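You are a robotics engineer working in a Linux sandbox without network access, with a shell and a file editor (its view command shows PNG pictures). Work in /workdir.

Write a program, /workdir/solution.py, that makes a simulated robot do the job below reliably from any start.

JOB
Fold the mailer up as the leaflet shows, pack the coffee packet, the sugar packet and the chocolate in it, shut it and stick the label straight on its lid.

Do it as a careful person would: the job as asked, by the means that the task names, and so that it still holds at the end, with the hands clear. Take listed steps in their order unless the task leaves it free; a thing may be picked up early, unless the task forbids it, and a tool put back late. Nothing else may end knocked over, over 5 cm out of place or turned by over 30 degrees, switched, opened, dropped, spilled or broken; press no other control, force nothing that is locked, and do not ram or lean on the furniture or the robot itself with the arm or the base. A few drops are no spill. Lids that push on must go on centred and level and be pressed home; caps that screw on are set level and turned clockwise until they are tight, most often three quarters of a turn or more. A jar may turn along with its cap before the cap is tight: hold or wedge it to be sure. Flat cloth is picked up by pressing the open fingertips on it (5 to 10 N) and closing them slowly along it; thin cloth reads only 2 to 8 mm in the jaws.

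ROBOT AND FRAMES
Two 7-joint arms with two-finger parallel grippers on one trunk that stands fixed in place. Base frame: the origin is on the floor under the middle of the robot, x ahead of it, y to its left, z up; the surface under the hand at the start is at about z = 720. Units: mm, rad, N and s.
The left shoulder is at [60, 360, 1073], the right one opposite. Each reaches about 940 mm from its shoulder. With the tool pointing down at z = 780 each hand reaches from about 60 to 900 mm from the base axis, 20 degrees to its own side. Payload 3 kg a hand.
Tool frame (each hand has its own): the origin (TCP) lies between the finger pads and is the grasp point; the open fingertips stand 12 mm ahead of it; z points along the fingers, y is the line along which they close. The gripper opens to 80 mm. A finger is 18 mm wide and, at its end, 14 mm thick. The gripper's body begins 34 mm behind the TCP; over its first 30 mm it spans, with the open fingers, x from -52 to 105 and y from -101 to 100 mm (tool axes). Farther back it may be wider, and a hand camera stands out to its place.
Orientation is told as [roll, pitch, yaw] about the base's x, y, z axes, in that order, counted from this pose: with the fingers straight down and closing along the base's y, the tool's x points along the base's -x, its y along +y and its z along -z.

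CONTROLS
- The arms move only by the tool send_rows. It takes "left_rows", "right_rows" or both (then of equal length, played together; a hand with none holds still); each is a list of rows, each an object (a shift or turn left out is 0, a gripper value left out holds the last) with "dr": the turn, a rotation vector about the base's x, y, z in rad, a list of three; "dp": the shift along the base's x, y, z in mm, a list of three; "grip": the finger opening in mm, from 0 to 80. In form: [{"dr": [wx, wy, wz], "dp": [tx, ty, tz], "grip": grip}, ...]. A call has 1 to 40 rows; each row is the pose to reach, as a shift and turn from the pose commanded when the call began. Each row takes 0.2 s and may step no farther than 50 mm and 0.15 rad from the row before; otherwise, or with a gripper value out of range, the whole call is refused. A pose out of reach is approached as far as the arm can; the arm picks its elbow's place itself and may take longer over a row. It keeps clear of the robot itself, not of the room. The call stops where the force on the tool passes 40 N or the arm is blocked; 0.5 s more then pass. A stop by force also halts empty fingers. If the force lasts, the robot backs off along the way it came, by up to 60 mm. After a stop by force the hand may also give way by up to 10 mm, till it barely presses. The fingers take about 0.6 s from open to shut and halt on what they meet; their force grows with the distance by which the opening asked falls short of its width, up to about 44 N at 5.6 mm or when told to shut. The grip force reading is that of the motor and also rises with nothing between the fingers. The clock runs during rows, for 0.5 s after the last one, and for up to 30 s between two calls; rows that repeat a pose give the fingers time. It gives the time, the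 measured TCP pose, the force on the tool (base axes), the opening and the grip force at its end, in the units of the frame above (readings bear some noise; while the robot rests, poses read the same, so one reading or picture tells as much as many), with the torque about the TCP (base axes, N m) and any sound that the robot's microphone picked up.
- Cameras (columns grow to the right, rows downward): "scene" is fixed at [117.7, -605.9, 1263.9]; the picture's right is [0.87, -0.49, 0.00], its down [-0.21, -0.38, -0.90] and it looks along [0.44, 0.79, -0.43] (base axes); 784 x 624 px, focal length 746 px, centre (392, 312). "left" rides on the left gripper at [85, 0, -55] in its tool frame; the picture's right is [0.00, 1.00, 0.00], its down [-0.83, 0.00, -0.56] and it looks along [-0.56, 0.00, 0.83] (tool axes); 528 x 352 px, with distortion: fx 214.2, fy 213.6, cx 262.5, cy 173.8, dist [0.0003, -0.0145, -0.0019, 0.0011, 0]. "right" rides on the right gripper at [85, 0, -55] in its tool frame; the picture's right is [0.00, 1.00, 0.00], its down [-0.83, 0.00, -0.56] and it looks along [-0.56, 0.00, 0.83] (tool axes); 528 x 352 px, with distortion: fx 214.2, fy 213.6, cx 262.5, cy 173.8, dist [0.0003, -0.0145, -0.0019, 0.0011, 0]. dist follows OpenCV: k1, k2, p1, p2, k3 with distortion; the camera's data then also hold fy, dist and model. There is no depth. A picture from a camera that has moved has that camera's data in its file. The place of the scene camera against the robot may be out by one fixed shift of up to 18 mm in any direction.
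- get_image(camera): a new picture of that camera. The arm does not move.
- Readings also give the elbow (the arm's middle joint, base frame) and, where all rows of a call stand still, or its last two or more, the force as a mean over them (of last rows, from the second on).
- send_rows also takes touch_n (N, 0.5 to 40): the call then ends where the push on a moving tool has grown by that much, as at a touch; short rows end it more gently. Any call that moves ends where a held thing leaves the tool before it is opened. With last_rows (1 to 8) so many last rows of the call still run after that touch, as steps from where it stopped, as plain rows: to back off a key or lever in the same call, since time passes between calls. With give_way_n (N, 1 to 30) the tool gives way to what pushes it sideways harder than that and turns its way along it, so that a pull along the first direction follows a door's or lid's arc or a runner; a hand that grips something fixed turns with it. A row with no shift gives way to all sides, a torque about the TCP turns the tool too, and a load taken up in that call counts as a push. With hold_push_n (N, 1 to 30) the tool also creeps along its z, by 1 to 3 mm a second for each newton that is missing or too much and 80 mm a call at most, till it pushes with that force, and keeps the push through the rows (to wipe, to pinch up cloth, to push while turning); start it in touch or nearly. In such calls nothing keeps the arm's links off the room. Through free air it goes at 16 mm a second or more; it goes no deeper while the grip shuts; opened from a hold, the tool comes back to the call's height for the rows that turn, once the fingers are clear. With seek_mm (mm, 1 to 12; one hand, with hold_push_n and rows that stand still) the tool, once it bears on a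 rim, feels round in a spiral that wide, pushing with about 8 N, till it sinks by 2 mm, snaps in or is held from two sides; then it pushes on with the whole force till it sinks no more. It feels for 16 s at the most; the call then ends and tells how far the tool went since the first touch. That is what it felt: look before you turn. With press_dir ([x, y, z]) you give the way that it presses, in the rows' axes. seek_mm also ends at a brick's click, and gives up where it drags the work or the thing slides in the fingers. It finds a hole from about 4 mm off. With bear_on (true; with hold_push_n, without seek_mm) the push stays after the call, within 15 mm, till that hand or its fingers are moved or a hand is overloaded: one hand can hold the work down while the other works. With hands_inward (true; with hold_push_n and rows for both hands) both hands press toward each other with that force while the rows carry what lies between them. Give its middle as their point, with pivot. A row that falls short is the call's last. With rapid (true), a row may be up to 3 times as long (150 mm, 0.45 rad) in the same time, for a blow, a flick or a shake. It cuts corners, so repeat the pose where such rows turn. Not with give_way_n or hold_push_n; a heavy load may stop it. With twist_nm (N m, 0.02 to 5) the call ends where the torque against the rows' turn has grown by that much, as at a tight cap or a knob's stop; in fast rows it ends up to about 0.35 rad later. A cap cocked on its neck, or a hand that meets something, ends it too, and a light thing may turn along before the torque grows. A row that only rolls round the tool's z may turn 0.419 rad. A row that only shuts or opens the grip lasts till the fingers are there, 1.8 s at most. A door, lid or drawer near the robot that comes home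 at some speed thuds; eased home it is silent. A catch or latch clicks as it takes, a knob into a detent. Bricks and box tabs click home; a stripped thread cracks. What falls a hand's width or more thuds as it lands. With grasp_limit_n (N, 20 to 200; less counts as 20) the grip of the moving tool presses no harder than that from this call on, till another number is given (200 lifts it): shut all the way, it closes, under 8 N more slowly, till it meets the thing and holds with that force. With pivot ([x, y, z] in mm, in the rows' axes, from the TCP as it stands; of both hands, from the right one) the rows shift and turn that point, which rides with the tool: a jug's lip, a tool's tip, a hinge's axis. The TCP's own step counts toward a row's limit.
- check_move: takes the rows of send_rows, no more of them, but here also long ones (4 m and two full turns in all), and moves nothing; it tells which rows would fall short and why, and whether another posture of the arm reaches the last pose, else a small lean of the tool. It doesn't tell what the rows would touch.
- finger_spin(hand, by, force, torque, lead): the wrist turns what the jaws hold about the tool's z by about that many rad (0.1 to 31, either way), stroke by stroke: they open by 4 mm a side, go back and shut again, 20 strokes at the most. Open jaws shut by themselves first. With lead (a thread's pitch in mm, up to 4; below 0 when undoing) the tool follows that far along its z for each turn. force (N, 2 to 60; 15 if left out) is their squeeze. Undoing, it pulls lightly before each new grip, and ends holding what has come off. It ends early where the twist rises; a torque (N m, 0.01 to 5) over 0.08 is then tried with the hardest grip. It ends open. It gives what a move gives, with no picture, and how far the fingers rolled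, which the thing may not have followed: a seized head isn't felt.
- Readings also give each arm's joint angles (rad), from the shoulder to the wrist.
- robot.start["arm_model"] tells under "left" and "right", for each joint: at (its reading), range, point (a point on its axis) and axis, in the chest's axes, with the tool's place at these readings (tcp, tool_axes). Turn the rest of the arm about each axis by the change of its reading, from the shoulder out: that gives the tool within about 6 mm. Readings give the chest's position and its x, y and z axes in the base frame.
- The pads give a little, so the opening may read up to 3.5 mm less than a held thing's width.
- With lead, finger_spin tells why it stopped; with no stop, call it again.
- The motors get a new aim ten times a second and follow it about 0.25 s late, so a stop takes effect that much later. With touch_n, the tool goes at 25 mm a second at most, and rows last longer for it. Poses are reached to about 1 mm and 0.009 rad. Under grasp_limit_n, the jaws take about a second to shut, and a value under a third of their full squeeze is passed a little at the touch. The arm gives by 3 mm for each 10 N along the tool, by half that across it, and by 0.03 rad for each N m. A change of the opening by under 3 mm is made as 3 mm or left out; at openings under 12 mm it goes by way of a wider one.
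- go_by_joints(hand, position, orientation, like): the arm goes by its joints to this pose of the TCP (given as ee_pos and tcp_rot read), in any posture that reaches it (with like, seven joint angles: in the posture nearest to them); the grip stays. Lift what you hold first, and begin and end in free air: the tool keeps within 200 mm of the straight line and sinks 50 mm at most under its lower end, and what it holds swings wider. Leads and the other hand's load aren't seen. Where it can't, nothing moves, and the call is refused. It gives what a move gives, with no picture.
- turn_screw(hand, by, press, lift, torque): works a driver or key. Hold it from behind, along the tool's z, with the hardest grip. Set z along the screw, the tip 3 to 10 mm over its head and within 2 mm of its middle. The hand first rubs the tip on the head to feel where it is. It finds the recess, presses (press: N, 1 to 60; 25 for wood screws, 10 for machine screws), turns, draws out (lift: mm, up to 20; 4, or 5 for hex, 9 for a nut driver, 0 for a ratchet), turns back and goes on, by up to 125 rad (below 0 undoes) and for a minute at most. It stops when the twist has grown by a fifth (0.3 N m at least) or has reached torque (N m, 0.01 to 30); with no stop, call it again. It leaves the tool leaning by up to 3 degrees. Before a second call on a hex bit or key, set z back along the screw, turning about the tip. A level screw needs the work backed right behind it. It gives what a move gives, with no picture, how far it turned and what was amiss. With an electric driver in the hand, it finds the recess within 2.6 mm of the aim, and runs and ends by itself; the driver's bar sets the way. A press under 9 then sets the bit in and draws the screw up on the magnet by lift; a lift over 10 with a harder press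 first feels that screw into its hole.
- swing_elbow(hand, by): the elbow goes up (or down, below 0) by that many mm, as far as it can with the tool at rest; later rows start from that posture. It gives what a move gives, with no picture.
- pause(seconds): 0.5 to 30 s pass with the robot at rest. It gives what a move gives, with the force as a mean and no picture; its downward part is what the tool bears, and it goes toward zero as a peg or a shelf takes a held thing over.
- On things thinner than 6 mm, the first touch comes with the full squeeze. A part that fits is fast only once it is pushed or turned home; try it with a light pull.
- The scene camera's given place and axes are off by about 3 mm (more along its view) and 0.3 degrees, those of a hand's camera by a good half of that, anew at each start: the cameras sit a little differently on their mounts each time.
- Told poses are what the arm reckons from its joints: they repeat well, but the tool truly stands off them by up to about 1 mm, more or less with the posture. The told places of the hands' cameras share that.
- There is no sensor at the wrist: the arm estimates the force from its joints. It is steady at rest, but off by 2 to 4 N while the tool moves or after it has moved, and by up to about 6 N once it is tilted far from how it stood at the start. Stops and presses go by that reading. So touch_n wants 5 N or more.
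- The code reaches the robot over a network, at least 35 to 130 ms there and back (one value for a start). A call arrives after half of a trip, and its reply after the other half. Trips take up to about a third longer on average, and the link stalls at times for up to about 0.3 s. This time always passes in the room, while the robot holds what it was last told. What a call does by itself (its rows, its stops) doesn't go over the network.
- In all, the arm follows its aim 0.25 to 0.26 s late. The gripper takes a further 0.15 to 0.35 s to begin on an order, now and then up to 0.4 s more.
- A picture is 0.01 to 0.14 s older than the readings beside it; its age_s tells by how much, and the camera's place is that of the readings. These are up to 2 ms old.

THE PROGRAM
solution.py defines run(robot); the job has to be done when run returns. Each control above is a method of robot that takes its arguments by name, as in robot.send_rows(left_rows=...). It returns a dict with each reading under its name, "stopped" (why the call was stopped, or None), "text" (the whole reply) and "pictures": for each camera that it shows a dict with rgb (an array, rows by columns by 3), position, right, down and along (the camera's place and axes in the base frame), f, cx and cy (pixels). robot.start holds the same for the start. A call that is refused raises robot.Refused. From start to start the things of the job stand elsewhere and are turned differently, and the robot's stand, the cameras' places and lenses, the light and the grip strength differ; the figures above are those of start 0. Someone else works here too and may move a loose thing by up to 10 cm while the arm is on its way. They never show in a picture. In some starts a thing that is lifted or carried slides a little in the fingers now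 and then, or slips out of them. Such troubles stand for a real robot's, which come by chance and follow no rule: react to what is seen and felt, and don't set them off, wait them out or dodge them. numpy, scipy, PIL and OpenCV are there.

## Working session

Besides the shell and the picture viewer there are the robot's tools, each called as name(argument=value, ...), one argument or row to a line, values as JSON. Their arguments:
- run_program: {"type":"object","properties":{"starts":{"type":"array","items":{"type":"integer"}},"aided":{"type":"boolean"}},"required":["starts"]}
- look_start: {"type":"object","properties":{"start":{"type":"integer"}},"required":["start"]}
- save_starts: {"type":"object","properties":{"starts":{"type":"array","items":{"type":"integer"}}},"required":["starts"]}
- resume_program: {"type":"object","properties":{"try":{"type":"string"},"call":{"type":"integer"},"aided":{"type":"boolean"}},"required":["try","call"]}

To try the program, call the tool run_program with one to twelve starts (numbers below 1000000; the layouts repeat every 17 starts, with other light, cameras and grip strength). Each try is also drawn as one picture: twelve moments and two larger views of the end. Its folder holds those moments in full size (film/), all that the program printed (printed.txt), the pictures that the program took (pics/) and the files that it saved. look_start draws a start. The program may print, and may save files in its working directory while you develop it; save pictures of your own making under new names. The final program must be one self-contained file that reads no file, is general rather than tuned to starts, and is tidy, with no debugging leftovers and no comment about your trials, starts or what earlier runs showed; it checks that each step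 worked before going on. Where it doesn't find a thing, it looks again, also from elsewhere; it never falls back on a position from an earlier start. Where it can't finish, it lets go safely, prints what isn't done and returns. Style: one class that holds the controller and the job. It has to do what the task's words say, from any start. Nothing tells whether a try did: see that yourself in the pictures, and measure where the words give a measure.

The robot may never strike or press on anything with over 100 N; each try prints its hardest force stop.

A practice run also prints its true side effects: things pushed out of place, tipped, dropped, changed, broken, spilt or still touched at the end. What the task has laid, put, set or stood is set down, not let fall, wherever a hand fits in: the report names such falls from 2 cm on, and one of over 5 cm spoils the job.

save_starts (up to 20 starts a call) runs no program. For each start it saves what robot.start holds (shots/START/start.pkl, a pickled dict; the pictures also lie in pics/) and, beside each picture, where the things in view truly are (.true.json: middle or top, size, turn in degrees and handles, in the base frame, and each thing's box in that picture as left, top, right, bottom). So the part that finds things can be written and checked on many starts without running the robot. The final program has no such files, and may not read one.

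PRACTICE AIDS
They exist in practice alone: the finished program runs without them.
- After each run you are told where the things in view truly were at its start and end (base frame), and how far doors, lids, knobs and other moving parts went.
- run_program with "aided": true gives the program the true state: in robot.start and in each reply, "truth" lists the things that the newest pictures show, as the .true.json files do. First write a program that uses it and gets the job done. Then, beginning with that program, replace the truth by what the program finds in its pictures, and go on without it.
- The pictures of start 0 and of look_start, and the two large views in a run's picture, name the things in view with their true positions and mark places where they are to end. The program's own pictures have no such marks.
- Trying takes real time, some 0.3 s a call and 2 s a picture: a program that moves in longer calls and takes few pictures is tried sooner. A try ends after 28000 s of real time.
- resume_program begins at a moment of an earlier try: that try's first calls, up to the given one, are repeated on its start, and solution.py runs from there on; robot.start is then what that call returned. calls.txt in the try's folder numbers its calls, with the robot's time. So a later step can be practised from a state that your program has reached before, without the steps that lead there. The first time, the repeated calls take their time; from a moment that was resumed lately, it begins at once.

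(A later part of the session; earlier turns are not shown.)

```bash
        """Push the lid over until the blank lies on it and the front wall stands in the air."""
        start = self.shape['back'] - self.shape['base'] + 0.7 * self.shape['lid'] + 15
        self.move('left', shifted(before_lid(start), 20, 0, 55), before_lid(start))
        self.withdraw('left', *sweep(before_lid, start, 18, 4), upright(150, 250, 300, 0, 0))

    def blank_is_tipped(self):
        tipped = self.shape['back'] - 16
        self.shape.update({'left back ear': -2, 'right back ear': -5})
        self.look({'base': (tipped, 25), 'back': (tipped, 25), 'lift': (1, 3), 'lid': (0, 8)})
        return self.shape['base'] > 45

    def raise_front_wall(self):
        self.hold('right', self.ear_room('left'))

    def front_wall_stands(self):
        if self.holder:
            self.look({'back': (72, 25), **self.near(8, 'lid', 'left wing', 'left back ear', 'right back ear')})
        else:
            self.look({**self.near(90, 'base'), **self.near(25, 'back'), 'front': (30, 50), 'lift': (1, 3)})
        return self.holder is not None

    # ------------------------------------------------------------ ears

    def prepare(self, hand, points):
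        """Let the other hand hold the mailer where this one has room, and look at it."""
        self.hold(OTHER[hand], points)
        self.look({**self.near(12, 'back'), **self.near(6, 'lid', f'{hand} wing', f'{hand} back ear', f'{hand} front ear')})

    def turn_wing_back(self, hand):
        """Bend a wing out of the way of the work in front of it."""
        self.prepare(hand, self.ear_room(hand))
        back, wing = self.shape['back'], min(0, self.shape[f'{hand} wing'])
        pose = on_wing(back, wing, 80)
        self.approach(hand, shifted(backed(pose, 60), 40, 0, 20), backed(pose, 60), pose)
        self.grip(hand, 5)
        self.move(hand, *sweep(lambda b: on_wing(b, wing), back, 86, 4), *sweep(lambda w: on_wing(86, w), wing, -100))
        self.wait(8)
        self.move(hand, *sweep(lambda w: on_wing(86, w), -100, -56))
        self.grip(hand, 40)
        clear = backed(on_wing(86, -56, 40), 60)
        self.withdraw(hand, clear, shifted(clear, 80, -60, 30))

    def wing_is_back(self, hand):
        self.look({'back': (80, 20), 'lid': (0, 8), f'{hand} wing': (-40, 50), **self.near(8, f'{hand} back ear')})
        return self.shape[f'{hand} wing'] < -35

    def fold_ears(self, hand):
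        """Push the back ear and the front ear well past square, so that they spring back to about square."""
        for name, behind in ((f'{hand} back ear', lambda ear: behind_back_ear(ear, self.shape['back'])),
                             (f'{hand} front ear', behind_front_ear)):
            if self.shape[name] < EAR_ANGLE:
                first = self.shape[name] - 16
                near = backed(behind(first), 65)
                self.approach(hand, shifted(near, 40, 0, 60), near, behind(first))
                self.move(hand, *sweep(behind, first, 145))
                self.wait(10)
                self.move(hand, *sweep(behind, 145, 68), shifted(behind(68), 40, -10, 90))
        self.withdraw(hand)

    def ears_are_folded(self, hand):
        ears = {f'{hand} back ear': (60, 70), f'{hand} front ear': (60, 70)}
        self.look({'back': (76, 18), 'lid': (0, 6), **ears})
        return min(self.shape[name] for name in ears) > EAR_ANGLE

    # ------------------------------------------------------------ side walls

    def raise_flap(self, hand):
        """Tilt the mailer back so that the flat side flap comes down on the fingers, and crease the flap."""
        holder = OTHER[hand]
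        self.prepare(hand, self.flap_room(hand))
        lift = max(-2, self.pose(holder)[0][2] - TABLE - on_front_wall()[0][2])
        self.move(holder, *sweep(lambda tilt: on_front_wall(tilt, lift=lift), 0, 30, 4.5))
        tip = spot({'base': 30, 'lift': lift}, 'base', (248, -36, -1.5))
        pose = from_side(tip[0], tip[2] - 22, 58, 0, -14, -30)
        self.move(hand, shifted(pose, 60, 0, 120), shifted(pose, 40, 0, 30))
        self.move(hand, shifted(pose, 40, 0, 5), pose, step=15)
        self.move(holder, *sweep(lambda tilt: on_front_wall(tilt, lift=lift + 1), 30, 0, 4.5))
        self.bear(holder, 15)
        self.move(hand, *sweep(under_flap, 24, 98, 6))
        self.wait(3)
        self.withdraw(hand, *sweep(under_flap, 98, 35, 6), shifted(under_flap(35), 70, 0, 30), shifted(under_flap(35), 70, 0, 150))

    def flap_is_up(self, hand):
        self.look({f'{hand} outer wall': (36, 40), f'{hand} wall top': (4, 8), f'{hand} inner wall': (2, 6),
                   **self.near(15, 'back'), **self.near(6, 'lid', f'{hand} back ear', f'{hand} front ear')})
        return self.shape[f'{hand} outer wall'] > 28

    def stand_back_wall_up(self, hand):
        first = self.shape['back'] - 12
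        self.withdraw(hand, shifted(behind_tuck(first), 200, 0, 50), behind_tuck(first), *sweep(behind_tuck, first, 88, 4),
                      *[behind_tuck(88)] * 2, *sweep(behind_tuck, 88, 72, 6), shifted(behind_tuck(72), 0, 0, 50),
                      shifted(behind_tuck(72), 220, -80, 50))

    def back_wall_is_square(self, hand):
        self.look({'back': (82, 14), 'lid': (0, 6), **self.near(8, f'{hand} outer wall', f'{hand} back ear')})
        return self.shape['back'] > 83

    def roll_side_wall(self, hand):
        """Roll the flap over the ears, pinch it flat and press it down until its tabs click."""
        first = self.shape[f'{hand} outer wall'] - 11
        self.approach(hand, shifted(under_flap(first), 70, 0, 150), shifted(under_flap(first), 60, 0, 20), under_flap(first))
        self.move(hand, *sweep(under_flap, first, 88, 6))
        self.move(hand, from_side(118, 115, 50, 0, 0), *sweep(over_side_wall, 0, 60, 5),
                  *sweep(lambda pitch: astride_side_wall(110.5, 62, pitch, 54), 52, 90, 5.5),
                  *sweep(lambda z: astride_side_wall(110.5, z, 90, np.interp(z, (36, 62), (42, 54))), 62, 36, 4))
        self.loaded.add(hand)
        for _ in range(3):
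            self.move(hand, *[astride_side_wall(110, 36, pitch, 28) for pitch in (92, 94, 96)], grasp_limit_n=200)
            self.move(hand, *[astride_side_wall(109.5, 36, 96, 18, 0)] * 5)
            for pitch in (90, 84, 80):
                self.move(hand, *[astride_side_wall(109.5, 36, pitch, max(10, self.width(hand) - 2), 0)] * 2)
                if self.width(hand) < 12:
                    break
            if self.width(hand) < 12:
                break
            self.grip(hand, 28)
        for z in (36, 33, 30, 28, 26, 24):
            self.move(hand, *[opened(astride_side_wall(109.3, z, 90, 10), None)] * 2, grasp_limit_n=20)
            if 'click' in self.state['text'] or self.support(hand) > 27:
                break
        eased = opened(astride_side_wall(109.3, 35, 90, 10), None)
        self.move(hand, eased, eased)
        self.release(hand, shifted(eased, 100, 0, 110))

    def side_wall_is_locked(self, hand):
        self.shape.update({f'{hand} wall top': 80, f'{hand} inner wall': 99, f'{hand} back ear': 90, f'{hand} front ear': 90})
        self.look({'back': (88, 6), 'lid': (0, 6), f'{hand} outer wall': (80, 30)})
        return self.shape[f'{hand} outer wall'] > 84

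    def fold_side_wall(self, hand):
        self.attempt(self.raise_flap, self.flap_is_up, hand)
        if self.shape['back'] < 85:
            self.attempt(self.stand_back_wall_up, self.back_wall_is_square, hand)
        self.attempt(self.roll_side_wall, self.side_wall_is_locked, hand)
        self.shape[f'{hand} outer wall'] = 90

    def leave_open_box(self):
        """Put the box in front of both arms and let go of it."""
        points = low_points(self.shape)
        self.hold('right', points, self.best_place(points, [(470, y, -90) for y in range(-100, 101, 10)], (470, 0, -90)))
        self.release('right', shifted(on_front_wall(opening=50), 150, 0, 130))
        self.look(self.near(6, 'back', 'lid', 'left wing', 'right wing'))

    # ------------------------------------------------------------ packing

    def pack(self, name):
        (_, width, height), (x, lean) = SIZES[name], PACKETS[name]
        reach = TIP + height - 8.5  # from the TCP down to the packet's underside

        def gripping(middle, yaw, up=70, opening=80):
            along = turn(wrapped(yaw - 163, 180) * Z + 163 * Z) @ X
            return middle + 8 * along + (reach - height + up) * Z, pointing(-Z, along), opening
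        found = self.home_in('left', name, gripping)
        self.travel('left', *[gripping(*found, 22, width + 12)] * 3)
        self.travel('left', gripping(*found, 0, width + 12), step=5, touch_n=8)
        self.seize('left', name, width - 6, width + 4, force=20)
        self.carrier = 'left'
        self.travel('left', gripping(*found, 110, None))
        z = 8 + reach * cos(lean) + width / 2 * sin(abs(lean)) if lean else 43.5
        pose = np.array([x + reach * sin(lean), -4, z]), leaning(lean, 0, -90), None
        self.move('left', (np.array([310, -20, 140]), pose[1], None))
        self.look(self.near(6, 'back', 'lid'), ['right'])
        self.move('left', shifted(pose, 0, -8, 125 - z), shifted(pose, 0, 0, 50))
        self.move('left', pose, step=5, touch_n=8)
        self.grip('left', width + 5)
        self.carrier = None
        self.move('left', opened(shifted(pose, 0, -8, 125 - z), width + 5))

    def is_packed(self, name):
        self.move('left', upright(0, -25, 160, -90))
        picture = self.picture('left')
        self.move('left', upright(310, -20, 170, -90))
        inside = placed(box_points([(-96, 96), (-65, 65), (22, 22)], 3), on_table(self.place))
        share = sample(likeness(picture, name), project(picture, inside)[None]).mean()
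        return share * 192 * 130 > 0.3 * SIZES[name][0] * SIZES[name][1]

    # ------------------------------------------------------------ shutting

    def fold_wing(self, hand):
        self.steady(OTHER[hand])
        first = self.shape[f'{hand} wing'] - 13
        start = behind_wing(first)
        self.approach(hand, shifted(start, 110, -60, 110), shifted(start, 20, 10, 70), start)
        self.move(hand, *sweep(behind_wing, first, 148))
        self.wait(10)
        self.withdraw(hand, *sweep(behind_wing, 148, 65), shifted(behind_wing(65), 60, -30, 70))

    def wing_is_in(self, hand):
        self.look({f'{hand} wing': (30, 90), 'back': (90, 4), 'lid': (0, 10)})
        return self.shape[f'{hand} wing'] > 78

    def fold_tuck(self):
        self.steady('left')
        lid, first = self.shape['lid'] + self.shape['back'] - 90, max(0, self.shape['tuck'])
        pose = on_tuck(first, lid, 50)
        self.approach('right', shifted(backed(pose, 60), 160, -60, 0), backed(pose, 60), pose)
        self.seize('right', 'tuck flap', 0.8, 7)
        self.move('right', *sweep(lambda tuck: on_tuck(tuck, np.interp(tuck, (first, 100), (lid, -10))), first, 114, 7))
        self.wait(8)
        self.move('right', *sweep(lambda tuck: on_tuck(tuck, np.interp(tuck, (70, 114), (0, -10))), 114, 70, 7))
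        self.grip('right', 40)
        self.move('right', backed(on_tuck(70, 0, 40), 55))
        self.let_go_of_side_wall()

    def tuck_is_bent(self):
        self.look({'tuck': (45, 55), 'back': (90, 4), 'lid': (0, 12)}, ['left'])
        return self.shape['tuck'] > 50

    def swing_lid_down(self):
        """Take the lid by the tuck's crease, bend the tuck in and lead it down behind the front wall."""
        lid, tuck = self.shape['lid'] + self.shape['back'] - 90, self.shape['tuck']
        bending = [(0, tuck - 8, 48, -25, 20), (6, 95, 42, -25, 8), (10, 112, 38, -28, 0)]
        pressing = [(0, 68, 23, 46), (4, 70, 10, 80), (10, 88, 0, 80)]
        start = astride_tuck(lid, *blend(bending, 0))
        self.move('right', backed(start, 50))
        self.move('right', start, step=15)
        self.move('right', *[astride_tuck(lid, *blend(bending, k)) for k in range(11)],
                  *sweep(lambda angle: astride_tuck(angle, 112, 38, np.interp(angle, (0, 68), (-28, -45))), lid, 68, 4),
                  *[on_lid(*blend(pressing, k)) for k in range(11)])

    def close_lid(self):
        if self.shape['lid'] < 45:
            self.swing_lid_down()
        else:
            self.move('right', shifted(on_lid(88), 0, 0, 120), shifted(on_lid(self.shape['lid']), 0, 0, 10))
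        self.move('right', on_lid(92), step=1, touch_n=10)
        self.wait(8)
        self.move('right', shifted(on_lid(90), 0, 0, 30), step=10)
        self.withdraw('right', shifted(on_lid(90), 0, 0, 120))

    def lid_is_shut(self):
        self.shape.update({'back': 90, 'tuck': 90, 'left wing': 90, 'right wing': 90})
        self.look({'lid': (80, 14)})
        return self.shape['lid'] > 86

    def shut(self):
        self.withdraw('left')
        self.look(self.near(8, 'back', 'lid', 'left wing', 'right wing'))
        for hand in HANDS:
            self.attempt(self.fold_wing, self.wing_is_in, hand)
        self.attempt(self.fold_tuck, self.tuck_is_bent)
        self.attempt(self.close_lid, self.lid_is_shut)

    # ------------------------------------------------------------ labelling

    def peel_label(self):
        """Take the label by the end that stands out from the feeder and peel it off."""
        def at_label(middle, yaw, ahead=-105, up=95, opening=80):
            axes = turn(wrapped(yaw + 90, 180) * Z - 90 * Z)
            return middle + axes @ (0, ahead, up), axes @ LABEL_AXES, opening
        found = self.home_in('right', 'label', at_label)
        self.travel('right', *[at_label(*found, -88, 9, 30)] * 3)
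        self.travel('right', at_label(*found, -48, 9, 30), step=10)
        self.grip('right', 0, grasp_limit_n=200)
        self.travel('right', *[at_label(*found, ahead, up, 0) for ahead, up in ((-46, 27), (-38, 52), (-23, 82), (-23, 122))], step=5)

    def lay_label(self):
        """Set the label's far end on the lid, lower the rest and slide the jaws off it."""
        self.peel_label()
        self.look({}, ['left'])
        self.move('right', holding_label(52, up=50))
        self.move('right', holding_label(52, up=8), step=10)
        self.move('right', holding_label(52, up=-2), holding_label(40, 96), holding_label(28, 95), holding_label(16, 95),
                  holding_label(8, 94.5), step=4)
        loose = opened(shifted(holding_label(8, 94.5), *7 * LABEL_AXES[:, 1] * np.sign(LABEL_AXES[2, 1])), 14)
        self.move('right', *[loose] * 6)
        self.move('right', shifted(loose, 0, -30, 0), step=2)
        self.withdraw('right', shifted(loose, 0, -50, 80))

    def label_on_lid(self):
        """The label's X, Y and skew on the lid, if it lies there."""
        pictures = self.look({})
        clarity, middle, yaw = max((fit_block(picture, 'label', SIZES['label'], 76) for picture in pictures), key=lambda fit: fit[0])
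        axes, origin = on_table(self.place)
        x, y, _ = (middle - origin) @ axes
        return (x, y, wrapped(yaw - self.place[2], 180)) if clarity > 0.3 and abs(x) < 100 and abs(y) < 60 else None

    def stick_label(self):
        """Lay the label on the lid and dab it down from its far end to its near end."""
        self.attempt(self.lay_label, self.label_on_lid)
        x, y, skew = self.label_on_lid()
        for along in (45, 15, -15, -45):
            pose = upright(x, y + along, 76 + TIP, -90, 36)
            self.move('right', shifted(pose, 0, 0, 40), shifted(pose, 0, 0, 8))
            self.move('right', shifted(pose, 0, 0, -4), step=2, touch_n=6)
            self.move('right', shifted(pose, 0, 0, 15))
        self.withdraw('right', shifted(pose, 0, 0, 100))
        if abs(skew) > 8 or not self.lid_is_shut():
            raise RuntimeError('the label is askew or the lid has come up')

    # ------------------------------------------------------------ the job

    def raise_walls(self):
        self.attempt(self.tip_blank, self.blank_is_tipped)
        self.attempt(self.raise_front_wall, self.front_wall_stands)

    def turn_ears_in(self, hand):
        self.attempt(self.turn_wing_back, self.wing_is_back, hand)
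        self.attempt(self.fold_ears, self.ears_are_folded, hand)

    def steps(self):
        """(what it does, method, arguments) for each step in its order."""
        return [('find the things', self.survey),
                ('raise the back wall', self.attempt, self.raise_back_wall, self.back_wall_stands),
                ('raise the front wall', self.raise_walls),
                *[(f'turn the {hand} ears in', self.turn_ears_in, hand) for hand in HANDS],
                *[(f'fold the {hand} side wall', self.fold_side_wall, hand) for hand in HANDS[::-1]],
                ('set the box down', self.leave_open_box),
                *[(f'pack the {name}', self.attempt, self.pack, self.is_packed, name) for name in PACKETS],
                ('shut the lid', self.shut),
                ('stick the label on', self.stick_label)]

    def run(self):
        steps = self.steps()
        for k, (_, method, *arguments) in enumerate(steps):
            try:
                method(*arguments)
            except (RuntimeError, self.robot.Refused) as error:
                self.let_go()
                print(f'Stopped: {error}. Not done: {", ".join(step[0] for step in steps[k:])}.')
                return
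        print('The mailer is folded, packed, shut and labelled.')

    def let_go(self):
        for hand in sorted(HANDS, key=lambda hand: hand == self.holder):
            try:
                self.back_off(hand)
            except (RuntimeError, self.robot.Refused) as error:
                print(f'The {hand} hand could not get clear: {error}.')
E
cat >> a_geo.py <<'E'
UPRIGHT = {'base': 0, 'lift': 0, 'front': 90}  # the mailer as a hand holds it by its front wall
EAR_ANGLE = 72  # an ear that stands in this far fits under the side wall
E
python - <<'E'
s=open('/workdir/fin/z_dev.py').read()
a=s.index("class Dev("); b=s.index("    def send(s, paths")
s=s[:a]+'''class Dev(MailerJob):
    KEEP = ('aim', 'loaded', 'place', 'shape', 'edge', 'obstacles', 'arms', 'true_shape', 'mounting', 'holder', 'carrier')
    def __init__(s, robot, saved=None):
        super().__init__(Counting(robot, saved['calls'] if saved else 0, 0)); s.true_shape = {}; s.log = []; s.marks = {}; s.first = 0; s.tag = ''; s.T = {}; s.P = {}
        s.aided = 'truth' in robot.start; s.out = open('dev.txt', 'w')
        if saved:
            s.__dict__.update(saved['state']); s.first = saved['step']
    def say(s, *a, loud=False):
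        print(*a, file=s.out, flush=True)
        if loud: print(*a)
    def shot(s, c):
        r = s.robot.get_image(camera=c); p = r['pictures'][c]
        if c != 'scene': s.P[c] = {**{k: v for k, v in p.items() if k != 'rgb'}, 'call': s.robot.calls, 'png': cv2.imencode('.png', p['rgb'])[1].tobytes()}
        for t in r.get('truth', ()): s.T[t['name']] = t
        return p
    def picture(s, h): return remounted(prepared(s.shot(h)), s.mounting[h])
    def record(s, kind, **kw):
        s.log.append(dict(kind=kind, tag=s.tag, poses={h: s.pose(h) for h in HANDS}, mounting=s.mounting, pics=s.P, T=s.T, call=s.robot.calls, **kw))
    def look(s, guess, hands=None):
        s.T = {}; s.P = {}; prior = s.place.copy(), dict(s.shape); name = traceback.extract_stack()[-2].name; pics = None
        try: pics = super().look(guess, hands); return pics
        finally:
            place, seen, roll = None, {}, 0
            if s.aided:
                s.shot('scene'); place, seen, _, roll = fit_truth(s.T, s.place, {**s.true_shape, **s.shape}); s.true_shape.update(seen)
            s.record('look', name=name, holder=s.holder, hands=list(s.P), guess=guess, place=prior[0], shape=prior[1], got=(s.place.copy(), dict(s.shape)), true_place=place, true_shape=dict(s.true_shape), seen=seen, roll=roll)
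            st, w = agreement(pics, s.place, s.shape) if pics else (np.zeros(1), np.zeros(1)); q = np.sum((st > 0.35) * w) / (w.sum() + 20)
            err = s.place - place if place is not None else np.zeros(3); d = {k: s.shape[k] - seen.get(k, s.shape[k]) for k in guess}
            bad = np.any(np.abs(err) > (3.5, 4.5, 1.3)) or any(abs(v) > 7 for v in d.values()) or q < 0.55
            s.say(' %s c%d' % (name[:14], s.robot.calls), s.place.round().astype(int), 'e%s' % err if s.aided else '', 'q%.2f' % q,
                  ' '.join('%s=%.0f' % (short(k), s.shape[k]) + ('(%.0f)' % seen[k] if abs(d[k]) > 2.5 else '') for k in guess if guess[k][1] > 10 or abs(d[k]) > 2.5), loud=bad)
    def find(s, name):
        s.T = {}; s.P = {}; m, yaw = super().find(name); s.record('thing', name=name, got=(m, yaw)); t = s.T.get(name)
        err = np.r_[m - t['centre'] - SIZES[name][2] / 2 * Z, wrapped(yaw - t['yaw'], 180)] if t else np.zeros(4)
        s.say(' find', name, m, 'e%s' % err, loud=np.abs(err).max() > 9); return m, yaw
    def label_on_lid(s):
        r = super().label_on_lid(); s.say(' label', r and np.array(r), loud=True); return r
    def survey(s):
        super().survey(); s.say(' edge', s.edge, 'end', s.obstacles[2][0][1] + 500, 'mount', *s.mounting.values())
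    def attempt(s, step, check, *a):
        def loud_step(*a):
            try: step(*a)
            except RuntimeError as e:
                s.say('  TROUBLE c%d' % s.robot.calls, str(e)[:110], [(f.name, f.lineno) for f in traceback.extract_tb(e.__traceback__) if f.name not in SKIP][1:], loud=True)
                if STRICT: raise KeyError(str(e))
                raise
        def loud_check(*a):
            r = check(*a)
            if not r:
                s.say('  CHECK c%d' % s.robot.calls, check.__name__, a, loud=True)
                if STRICT: raise KeyError('check')
            return r
        super().attempt(loud_step, loud_check, *a)
'''+s[b:]
s=s.replace("if f.name not in ('send', 'travel', 'move', 'approach', 'grip', 'wait', 'travel_both', 'withdraw', 'release', 'press', 'bear'))","if f.name not in SKIP)")
s=s.replace("def short(n)","SKIP = ('send', 'travel', 'move', 'approach', 'grip', 'wait', 'travel_both', 'withdraw', 'release', 'press', 'bear', 'seize'); STRICT = False\ndef short(n)")
s=s.replace("if gap < 12: print('   HANDGAP %.0f' % gap, where)","if gap < 12: s.say('   HANDGAP %.0f' % gap, where, loud=gap < 4)")
s=s.replace("if 'heard' in l: print('  ', l[:60], where)","if 'heard' in l: s.say('  ', l[:60], where, loud='click' not in l)")
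s=s.replace("if 'out of reach' in l: print('   SHORT', l[:150], where)","if 'out of reach' in l: s.say('   SHORT', l[:5], l[l.find('can:') + 4:][:110], where, loud=True)")
a=s.index("    def go(s")
s=s[:a]+'''    def go(s, last=99):
        try:
            for k, (_, method, *a) in enumerate(s.steps()):
                if s.first <= k <= last:
                    s.marks[k] = dict(step=k, calls=s.robot.calls, state=pickle.loads(pickle.dumps({a: getattr(s, a) for a in s.KEEP})))
                    s.tag = k; s.say('#%d c%d' % (k, s.robot.calls)); method(*a)
            s.marks[min(last, k) + 1] = dict(step=min(last, k) + 1, calls=s.robot.calls, state={a: getattr(s, a) for a in s.KEEP}); s.say('DONE', loud=True)
        except (RuntimeError, KeyError, s.robot.Refused) as e:
            s.say('FAIL #%s' % s.tag, str(e)[:150], [(f.name, f.lineno) for f in traceback.extract_tb(e.__traceback__) if f.name not in SKIP][1:], loud=True)
            s.T = {}; s.P = {}; [s.shot(c) for c in ('left', 'right', 'scene')]; s.record('fail')
            if not STRICT: s.let_go()
        finally:
            pickle.dump(s.log, open('log.pkl', 'wb')); pickle.dump(s.marks, open('marks.pkl', 'wb'))
'''
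open('/workdir/fin/z_dev.py','w').write(s)
s=open('/workdir/fin/mk.py').read()
s=s.replace("    if 'x' in o:","    if 'strict' in o: src+='STRICT = True\\n'\n    if 'x' in o:")
open('/workdir/fin/mk.py','w').write(s)
s=open('/workdir/fin/fake.py').read()
a=s.index("class Dry(")
s=s[:a]+'''class Dry(Dev):
    def look(s,guess,hands=None):
        s.shape.update({k:v[0] for k,v in guess.items()}); name=traceback.extract_stack()[-2].name
        for k in guess:
            for key,v in {'back_wall_stands':{'back':88},'flap_is_up':{'outer wall':46},'wing_is_back':{'wing':-52},'ears_are_folded':{'ear':86},'back_wall_is_square':{'back':86},'side_wall_is_locked':{'outer wall':90},'wing_is_in':{'wing':87},'tuck_is_bent':{'tuck':66},'lid_is_shut':{'lid':91}}.get(name,{}).items():
                if k.endswith(key): s.shape[k]=v
    def find(s,name): t=s.robot.r.T[name]; return np.array(t['centre'])+SIZES[name][2]/2*Z,t['yaw']
    def survey(s): s.edge=340; s.place=np.array([431.5,-36,-90]); s.obstacles=[((600,-1100,0),(1200,1000,90))]; s.travel_both(**{h:[s.outlook(h)] for h in HANDS})
    def drag_to_edge(s): pass
    def bear(s,h,f): s.loaded.add(h)
    def seize(s,h,*a,**k): s.grip(h,3)
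    def width(s,h): return max(3,super().width(h))
    def shot(s,c): return s.robot.start['pictures'][c]
    def is_packed(s,n): super().is_packed(n); return True
    def label_on_lid(s): return 19,0,0
import os; os.chdir('/tmp'); t=time.time(); D=Dry(Fake(int(sys.argv[1]))); D.go(); print(time.time()-t,D.state['time'],D.robot.calls)
'''
open('/workdir/fin/fake.py','w').write(s)
E
./mk.py strict=1; python fake.py 7 2>&1 | tail
```

```text
DONE
6.6810302734375 693.2000000000003 341
```

run_program(
  starts=[0],
  aided=true,
)

```text
start 0: the program ran to its end; ended at 438 s after 207 calls; force stops 0; side effects: parcel front is still touched; picture: runs/085_start0/film.png
truly, at the start (base frame, mm): mailer middle [459.0, 109.0, 721.0], turned -54.0 degrees; coffee packet middle [476.0, 484.0, 738.0], turned -85.0 degrees; mailer inside top [462.0, 111.0, 723.0], turned -54.0 degrees; sugar packet middle [564.0, 487.0, 737.0], turned -90.0 degrees; chocolate middle [652.0, 490.0, 736.0], turned -86.0 degrees; label middle [600.0, -202.0, 795.0], turned -71.0 degrees; mailer front wall middle [373.0, 48.0, 721.0], turned to 0.0 degrees (shut 90.0, open 0.0); mailer left back ear middle [464.0, 281.0, 721.0], turned to 0.0 degrees (shut 90.0, open 0.0); mailer left lid wing middle [557.0, 333.0, 721.0], turned to 0.0 degrees (shut 90.0, open 0.0); mailer right front ear middle [454.0, -62.0, 721.0], turned to -0.0 degrees (shut 90.0, open 0.0); order board middle [571.0, 487.0, 735.0], turned -88.0 degrees; mailer left inner wall middle [328.0, 291.0, 721.0], turned to 0.0 degrees (shut 90.0, open 0.0); mailer right outer wall middle [543.0, -9.0, 721.0], turned to 0.0 degrees (shut 90.0, open 0.0); mailer left wall top middle [351.0, 259.0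, 721.0], turned to 0.0 degrees (shut 90.0, open 0.0); mailer left outer wall middle [374.0, 227.0, 721.0], turned to 0.0 degrees (shut 90.0, open 0.0); mailer left front ear middle [294.0, 159.0, 721.0], turned to -0.0 degrees (shut 90.0, open 0.0)
truly, at the end (base frame, mm): mailer middle [400.0, -104.0, 722.0], turned -90.0 degrees; mailer inside top [404.0, -104.0, 723.0], turned -90.0 degrees; label middle [600.0, -202.0, 795.0], turned -71.0 degrees; mailer left front ear middle [362.0, 4.0, 757.0], turned to 84.0 degrees (shut 90.0, open 0.0); mailer front wall middle [331.0, -104.0, 758.0], turned to 89.6 degrees (shut 90.0, open 0.0); mailer left outer wall middle [400.0, 41.0, 722.0], turned to 0.2 degrees (shut 90.0, open 0.0); mailer left back ear middle [451.0, 6.0, 765.0], turned to 82.2 degrees (shut 90.0, open 0.0); mailer left wall top middle [400.0, 81.0, 722.0], turned to 0.1 degrees (shut 90.0, open 0.0); mailer right front ear middle [332.0, -240.0, 757.0], turned to 1.0 degrees (shut 90.0, open 0.0); mailer left inner wall middle [400.0, 120.0, 722.0], turned to -0.0 degrees (shut 90.0, open 0.0); mailer back wall middle [481.0, -103.0, 756.0], turned to 70.4 degrees (shut 90.0, open 0.0); mailer right wall top middle [400.0, -289.0, 722.0], turned to 0.2 degrees (shut 90.0, open 0.0); mailer right inner wall middle [401.0, -328.0, 722.0], turned to 0.5 degrees (shut 90.0, open 0.0); mailer right outer wall middle [400.0, -249.0, 722.0], turned to -0.0 degrees (shut 90.0, open 0.0); mailer right back ear middle [452.0, -211.0, 765.0], turned to 84.9 degrees (shut 90.0, open 0.0); mailer lid middle [515.0, -103.0, 854.0], turned to 0.8 degrees (shut 90.0, open 0.0)
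truly, parts that move: mailer front wall turns from 90 (shut) to 0 (open) degrees: 0 at the start, -5.3 to 90.2 on the way, 89.6 at the end; mailer left back ear turns from 90 (shut) to 0 (open) degrees: 0 at the start, -21.1 to 147.8 on the way, 82.2 at the end; mailer left lid wing turns from 90 (shut) to 0 (open) degrees: 0 at the start, -94.8 to 20.2 on the way, -52 at the end; mailer right front ear turns from 90 (shut) to 0 (open) degrees: -0 at the start, -0 to 3.2 on the way, 1 at the end; mailer left inner wall turns from 90 (shut) to 0 (open) degrees: 0 at the start, 0 to 0 on the way, -0 at the end; mailer right outer wall turns from 90 (shut) to 0 (open) degrees: 0 at the start, -1.2 to 0.6 on the way, -0 at the end; mailer left wall top turns from 90 (shut) to 0 (open) degrees: 0 at the start, 0 to 0.1 on the way, 0.1 at the end; mailer left outer wall turns from 90 (shut) to 0 (open) degrees: 0 at the start, -0.7 to 0.2 on the way, 0.2 at the end
   SHORT right  row 4 (row 4: the arm would meet the robot's body; short by 6.0 mm and 0.017 rad) fold_ears:1111
   SHORT right  row 1 (row 1: the arm would meet the robot's body; short by 36.0 mm and 0.017 rad) fold_ears:1111
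  TROUBLE c203 a pose is out of reach [('fold_ears', 1111)]
FAIL #4 'a pose is out of reach' [('turn_ears_in', 1356), ('attempt', 1477), ('attempt', 813), ('loud_step', 1469)]
```

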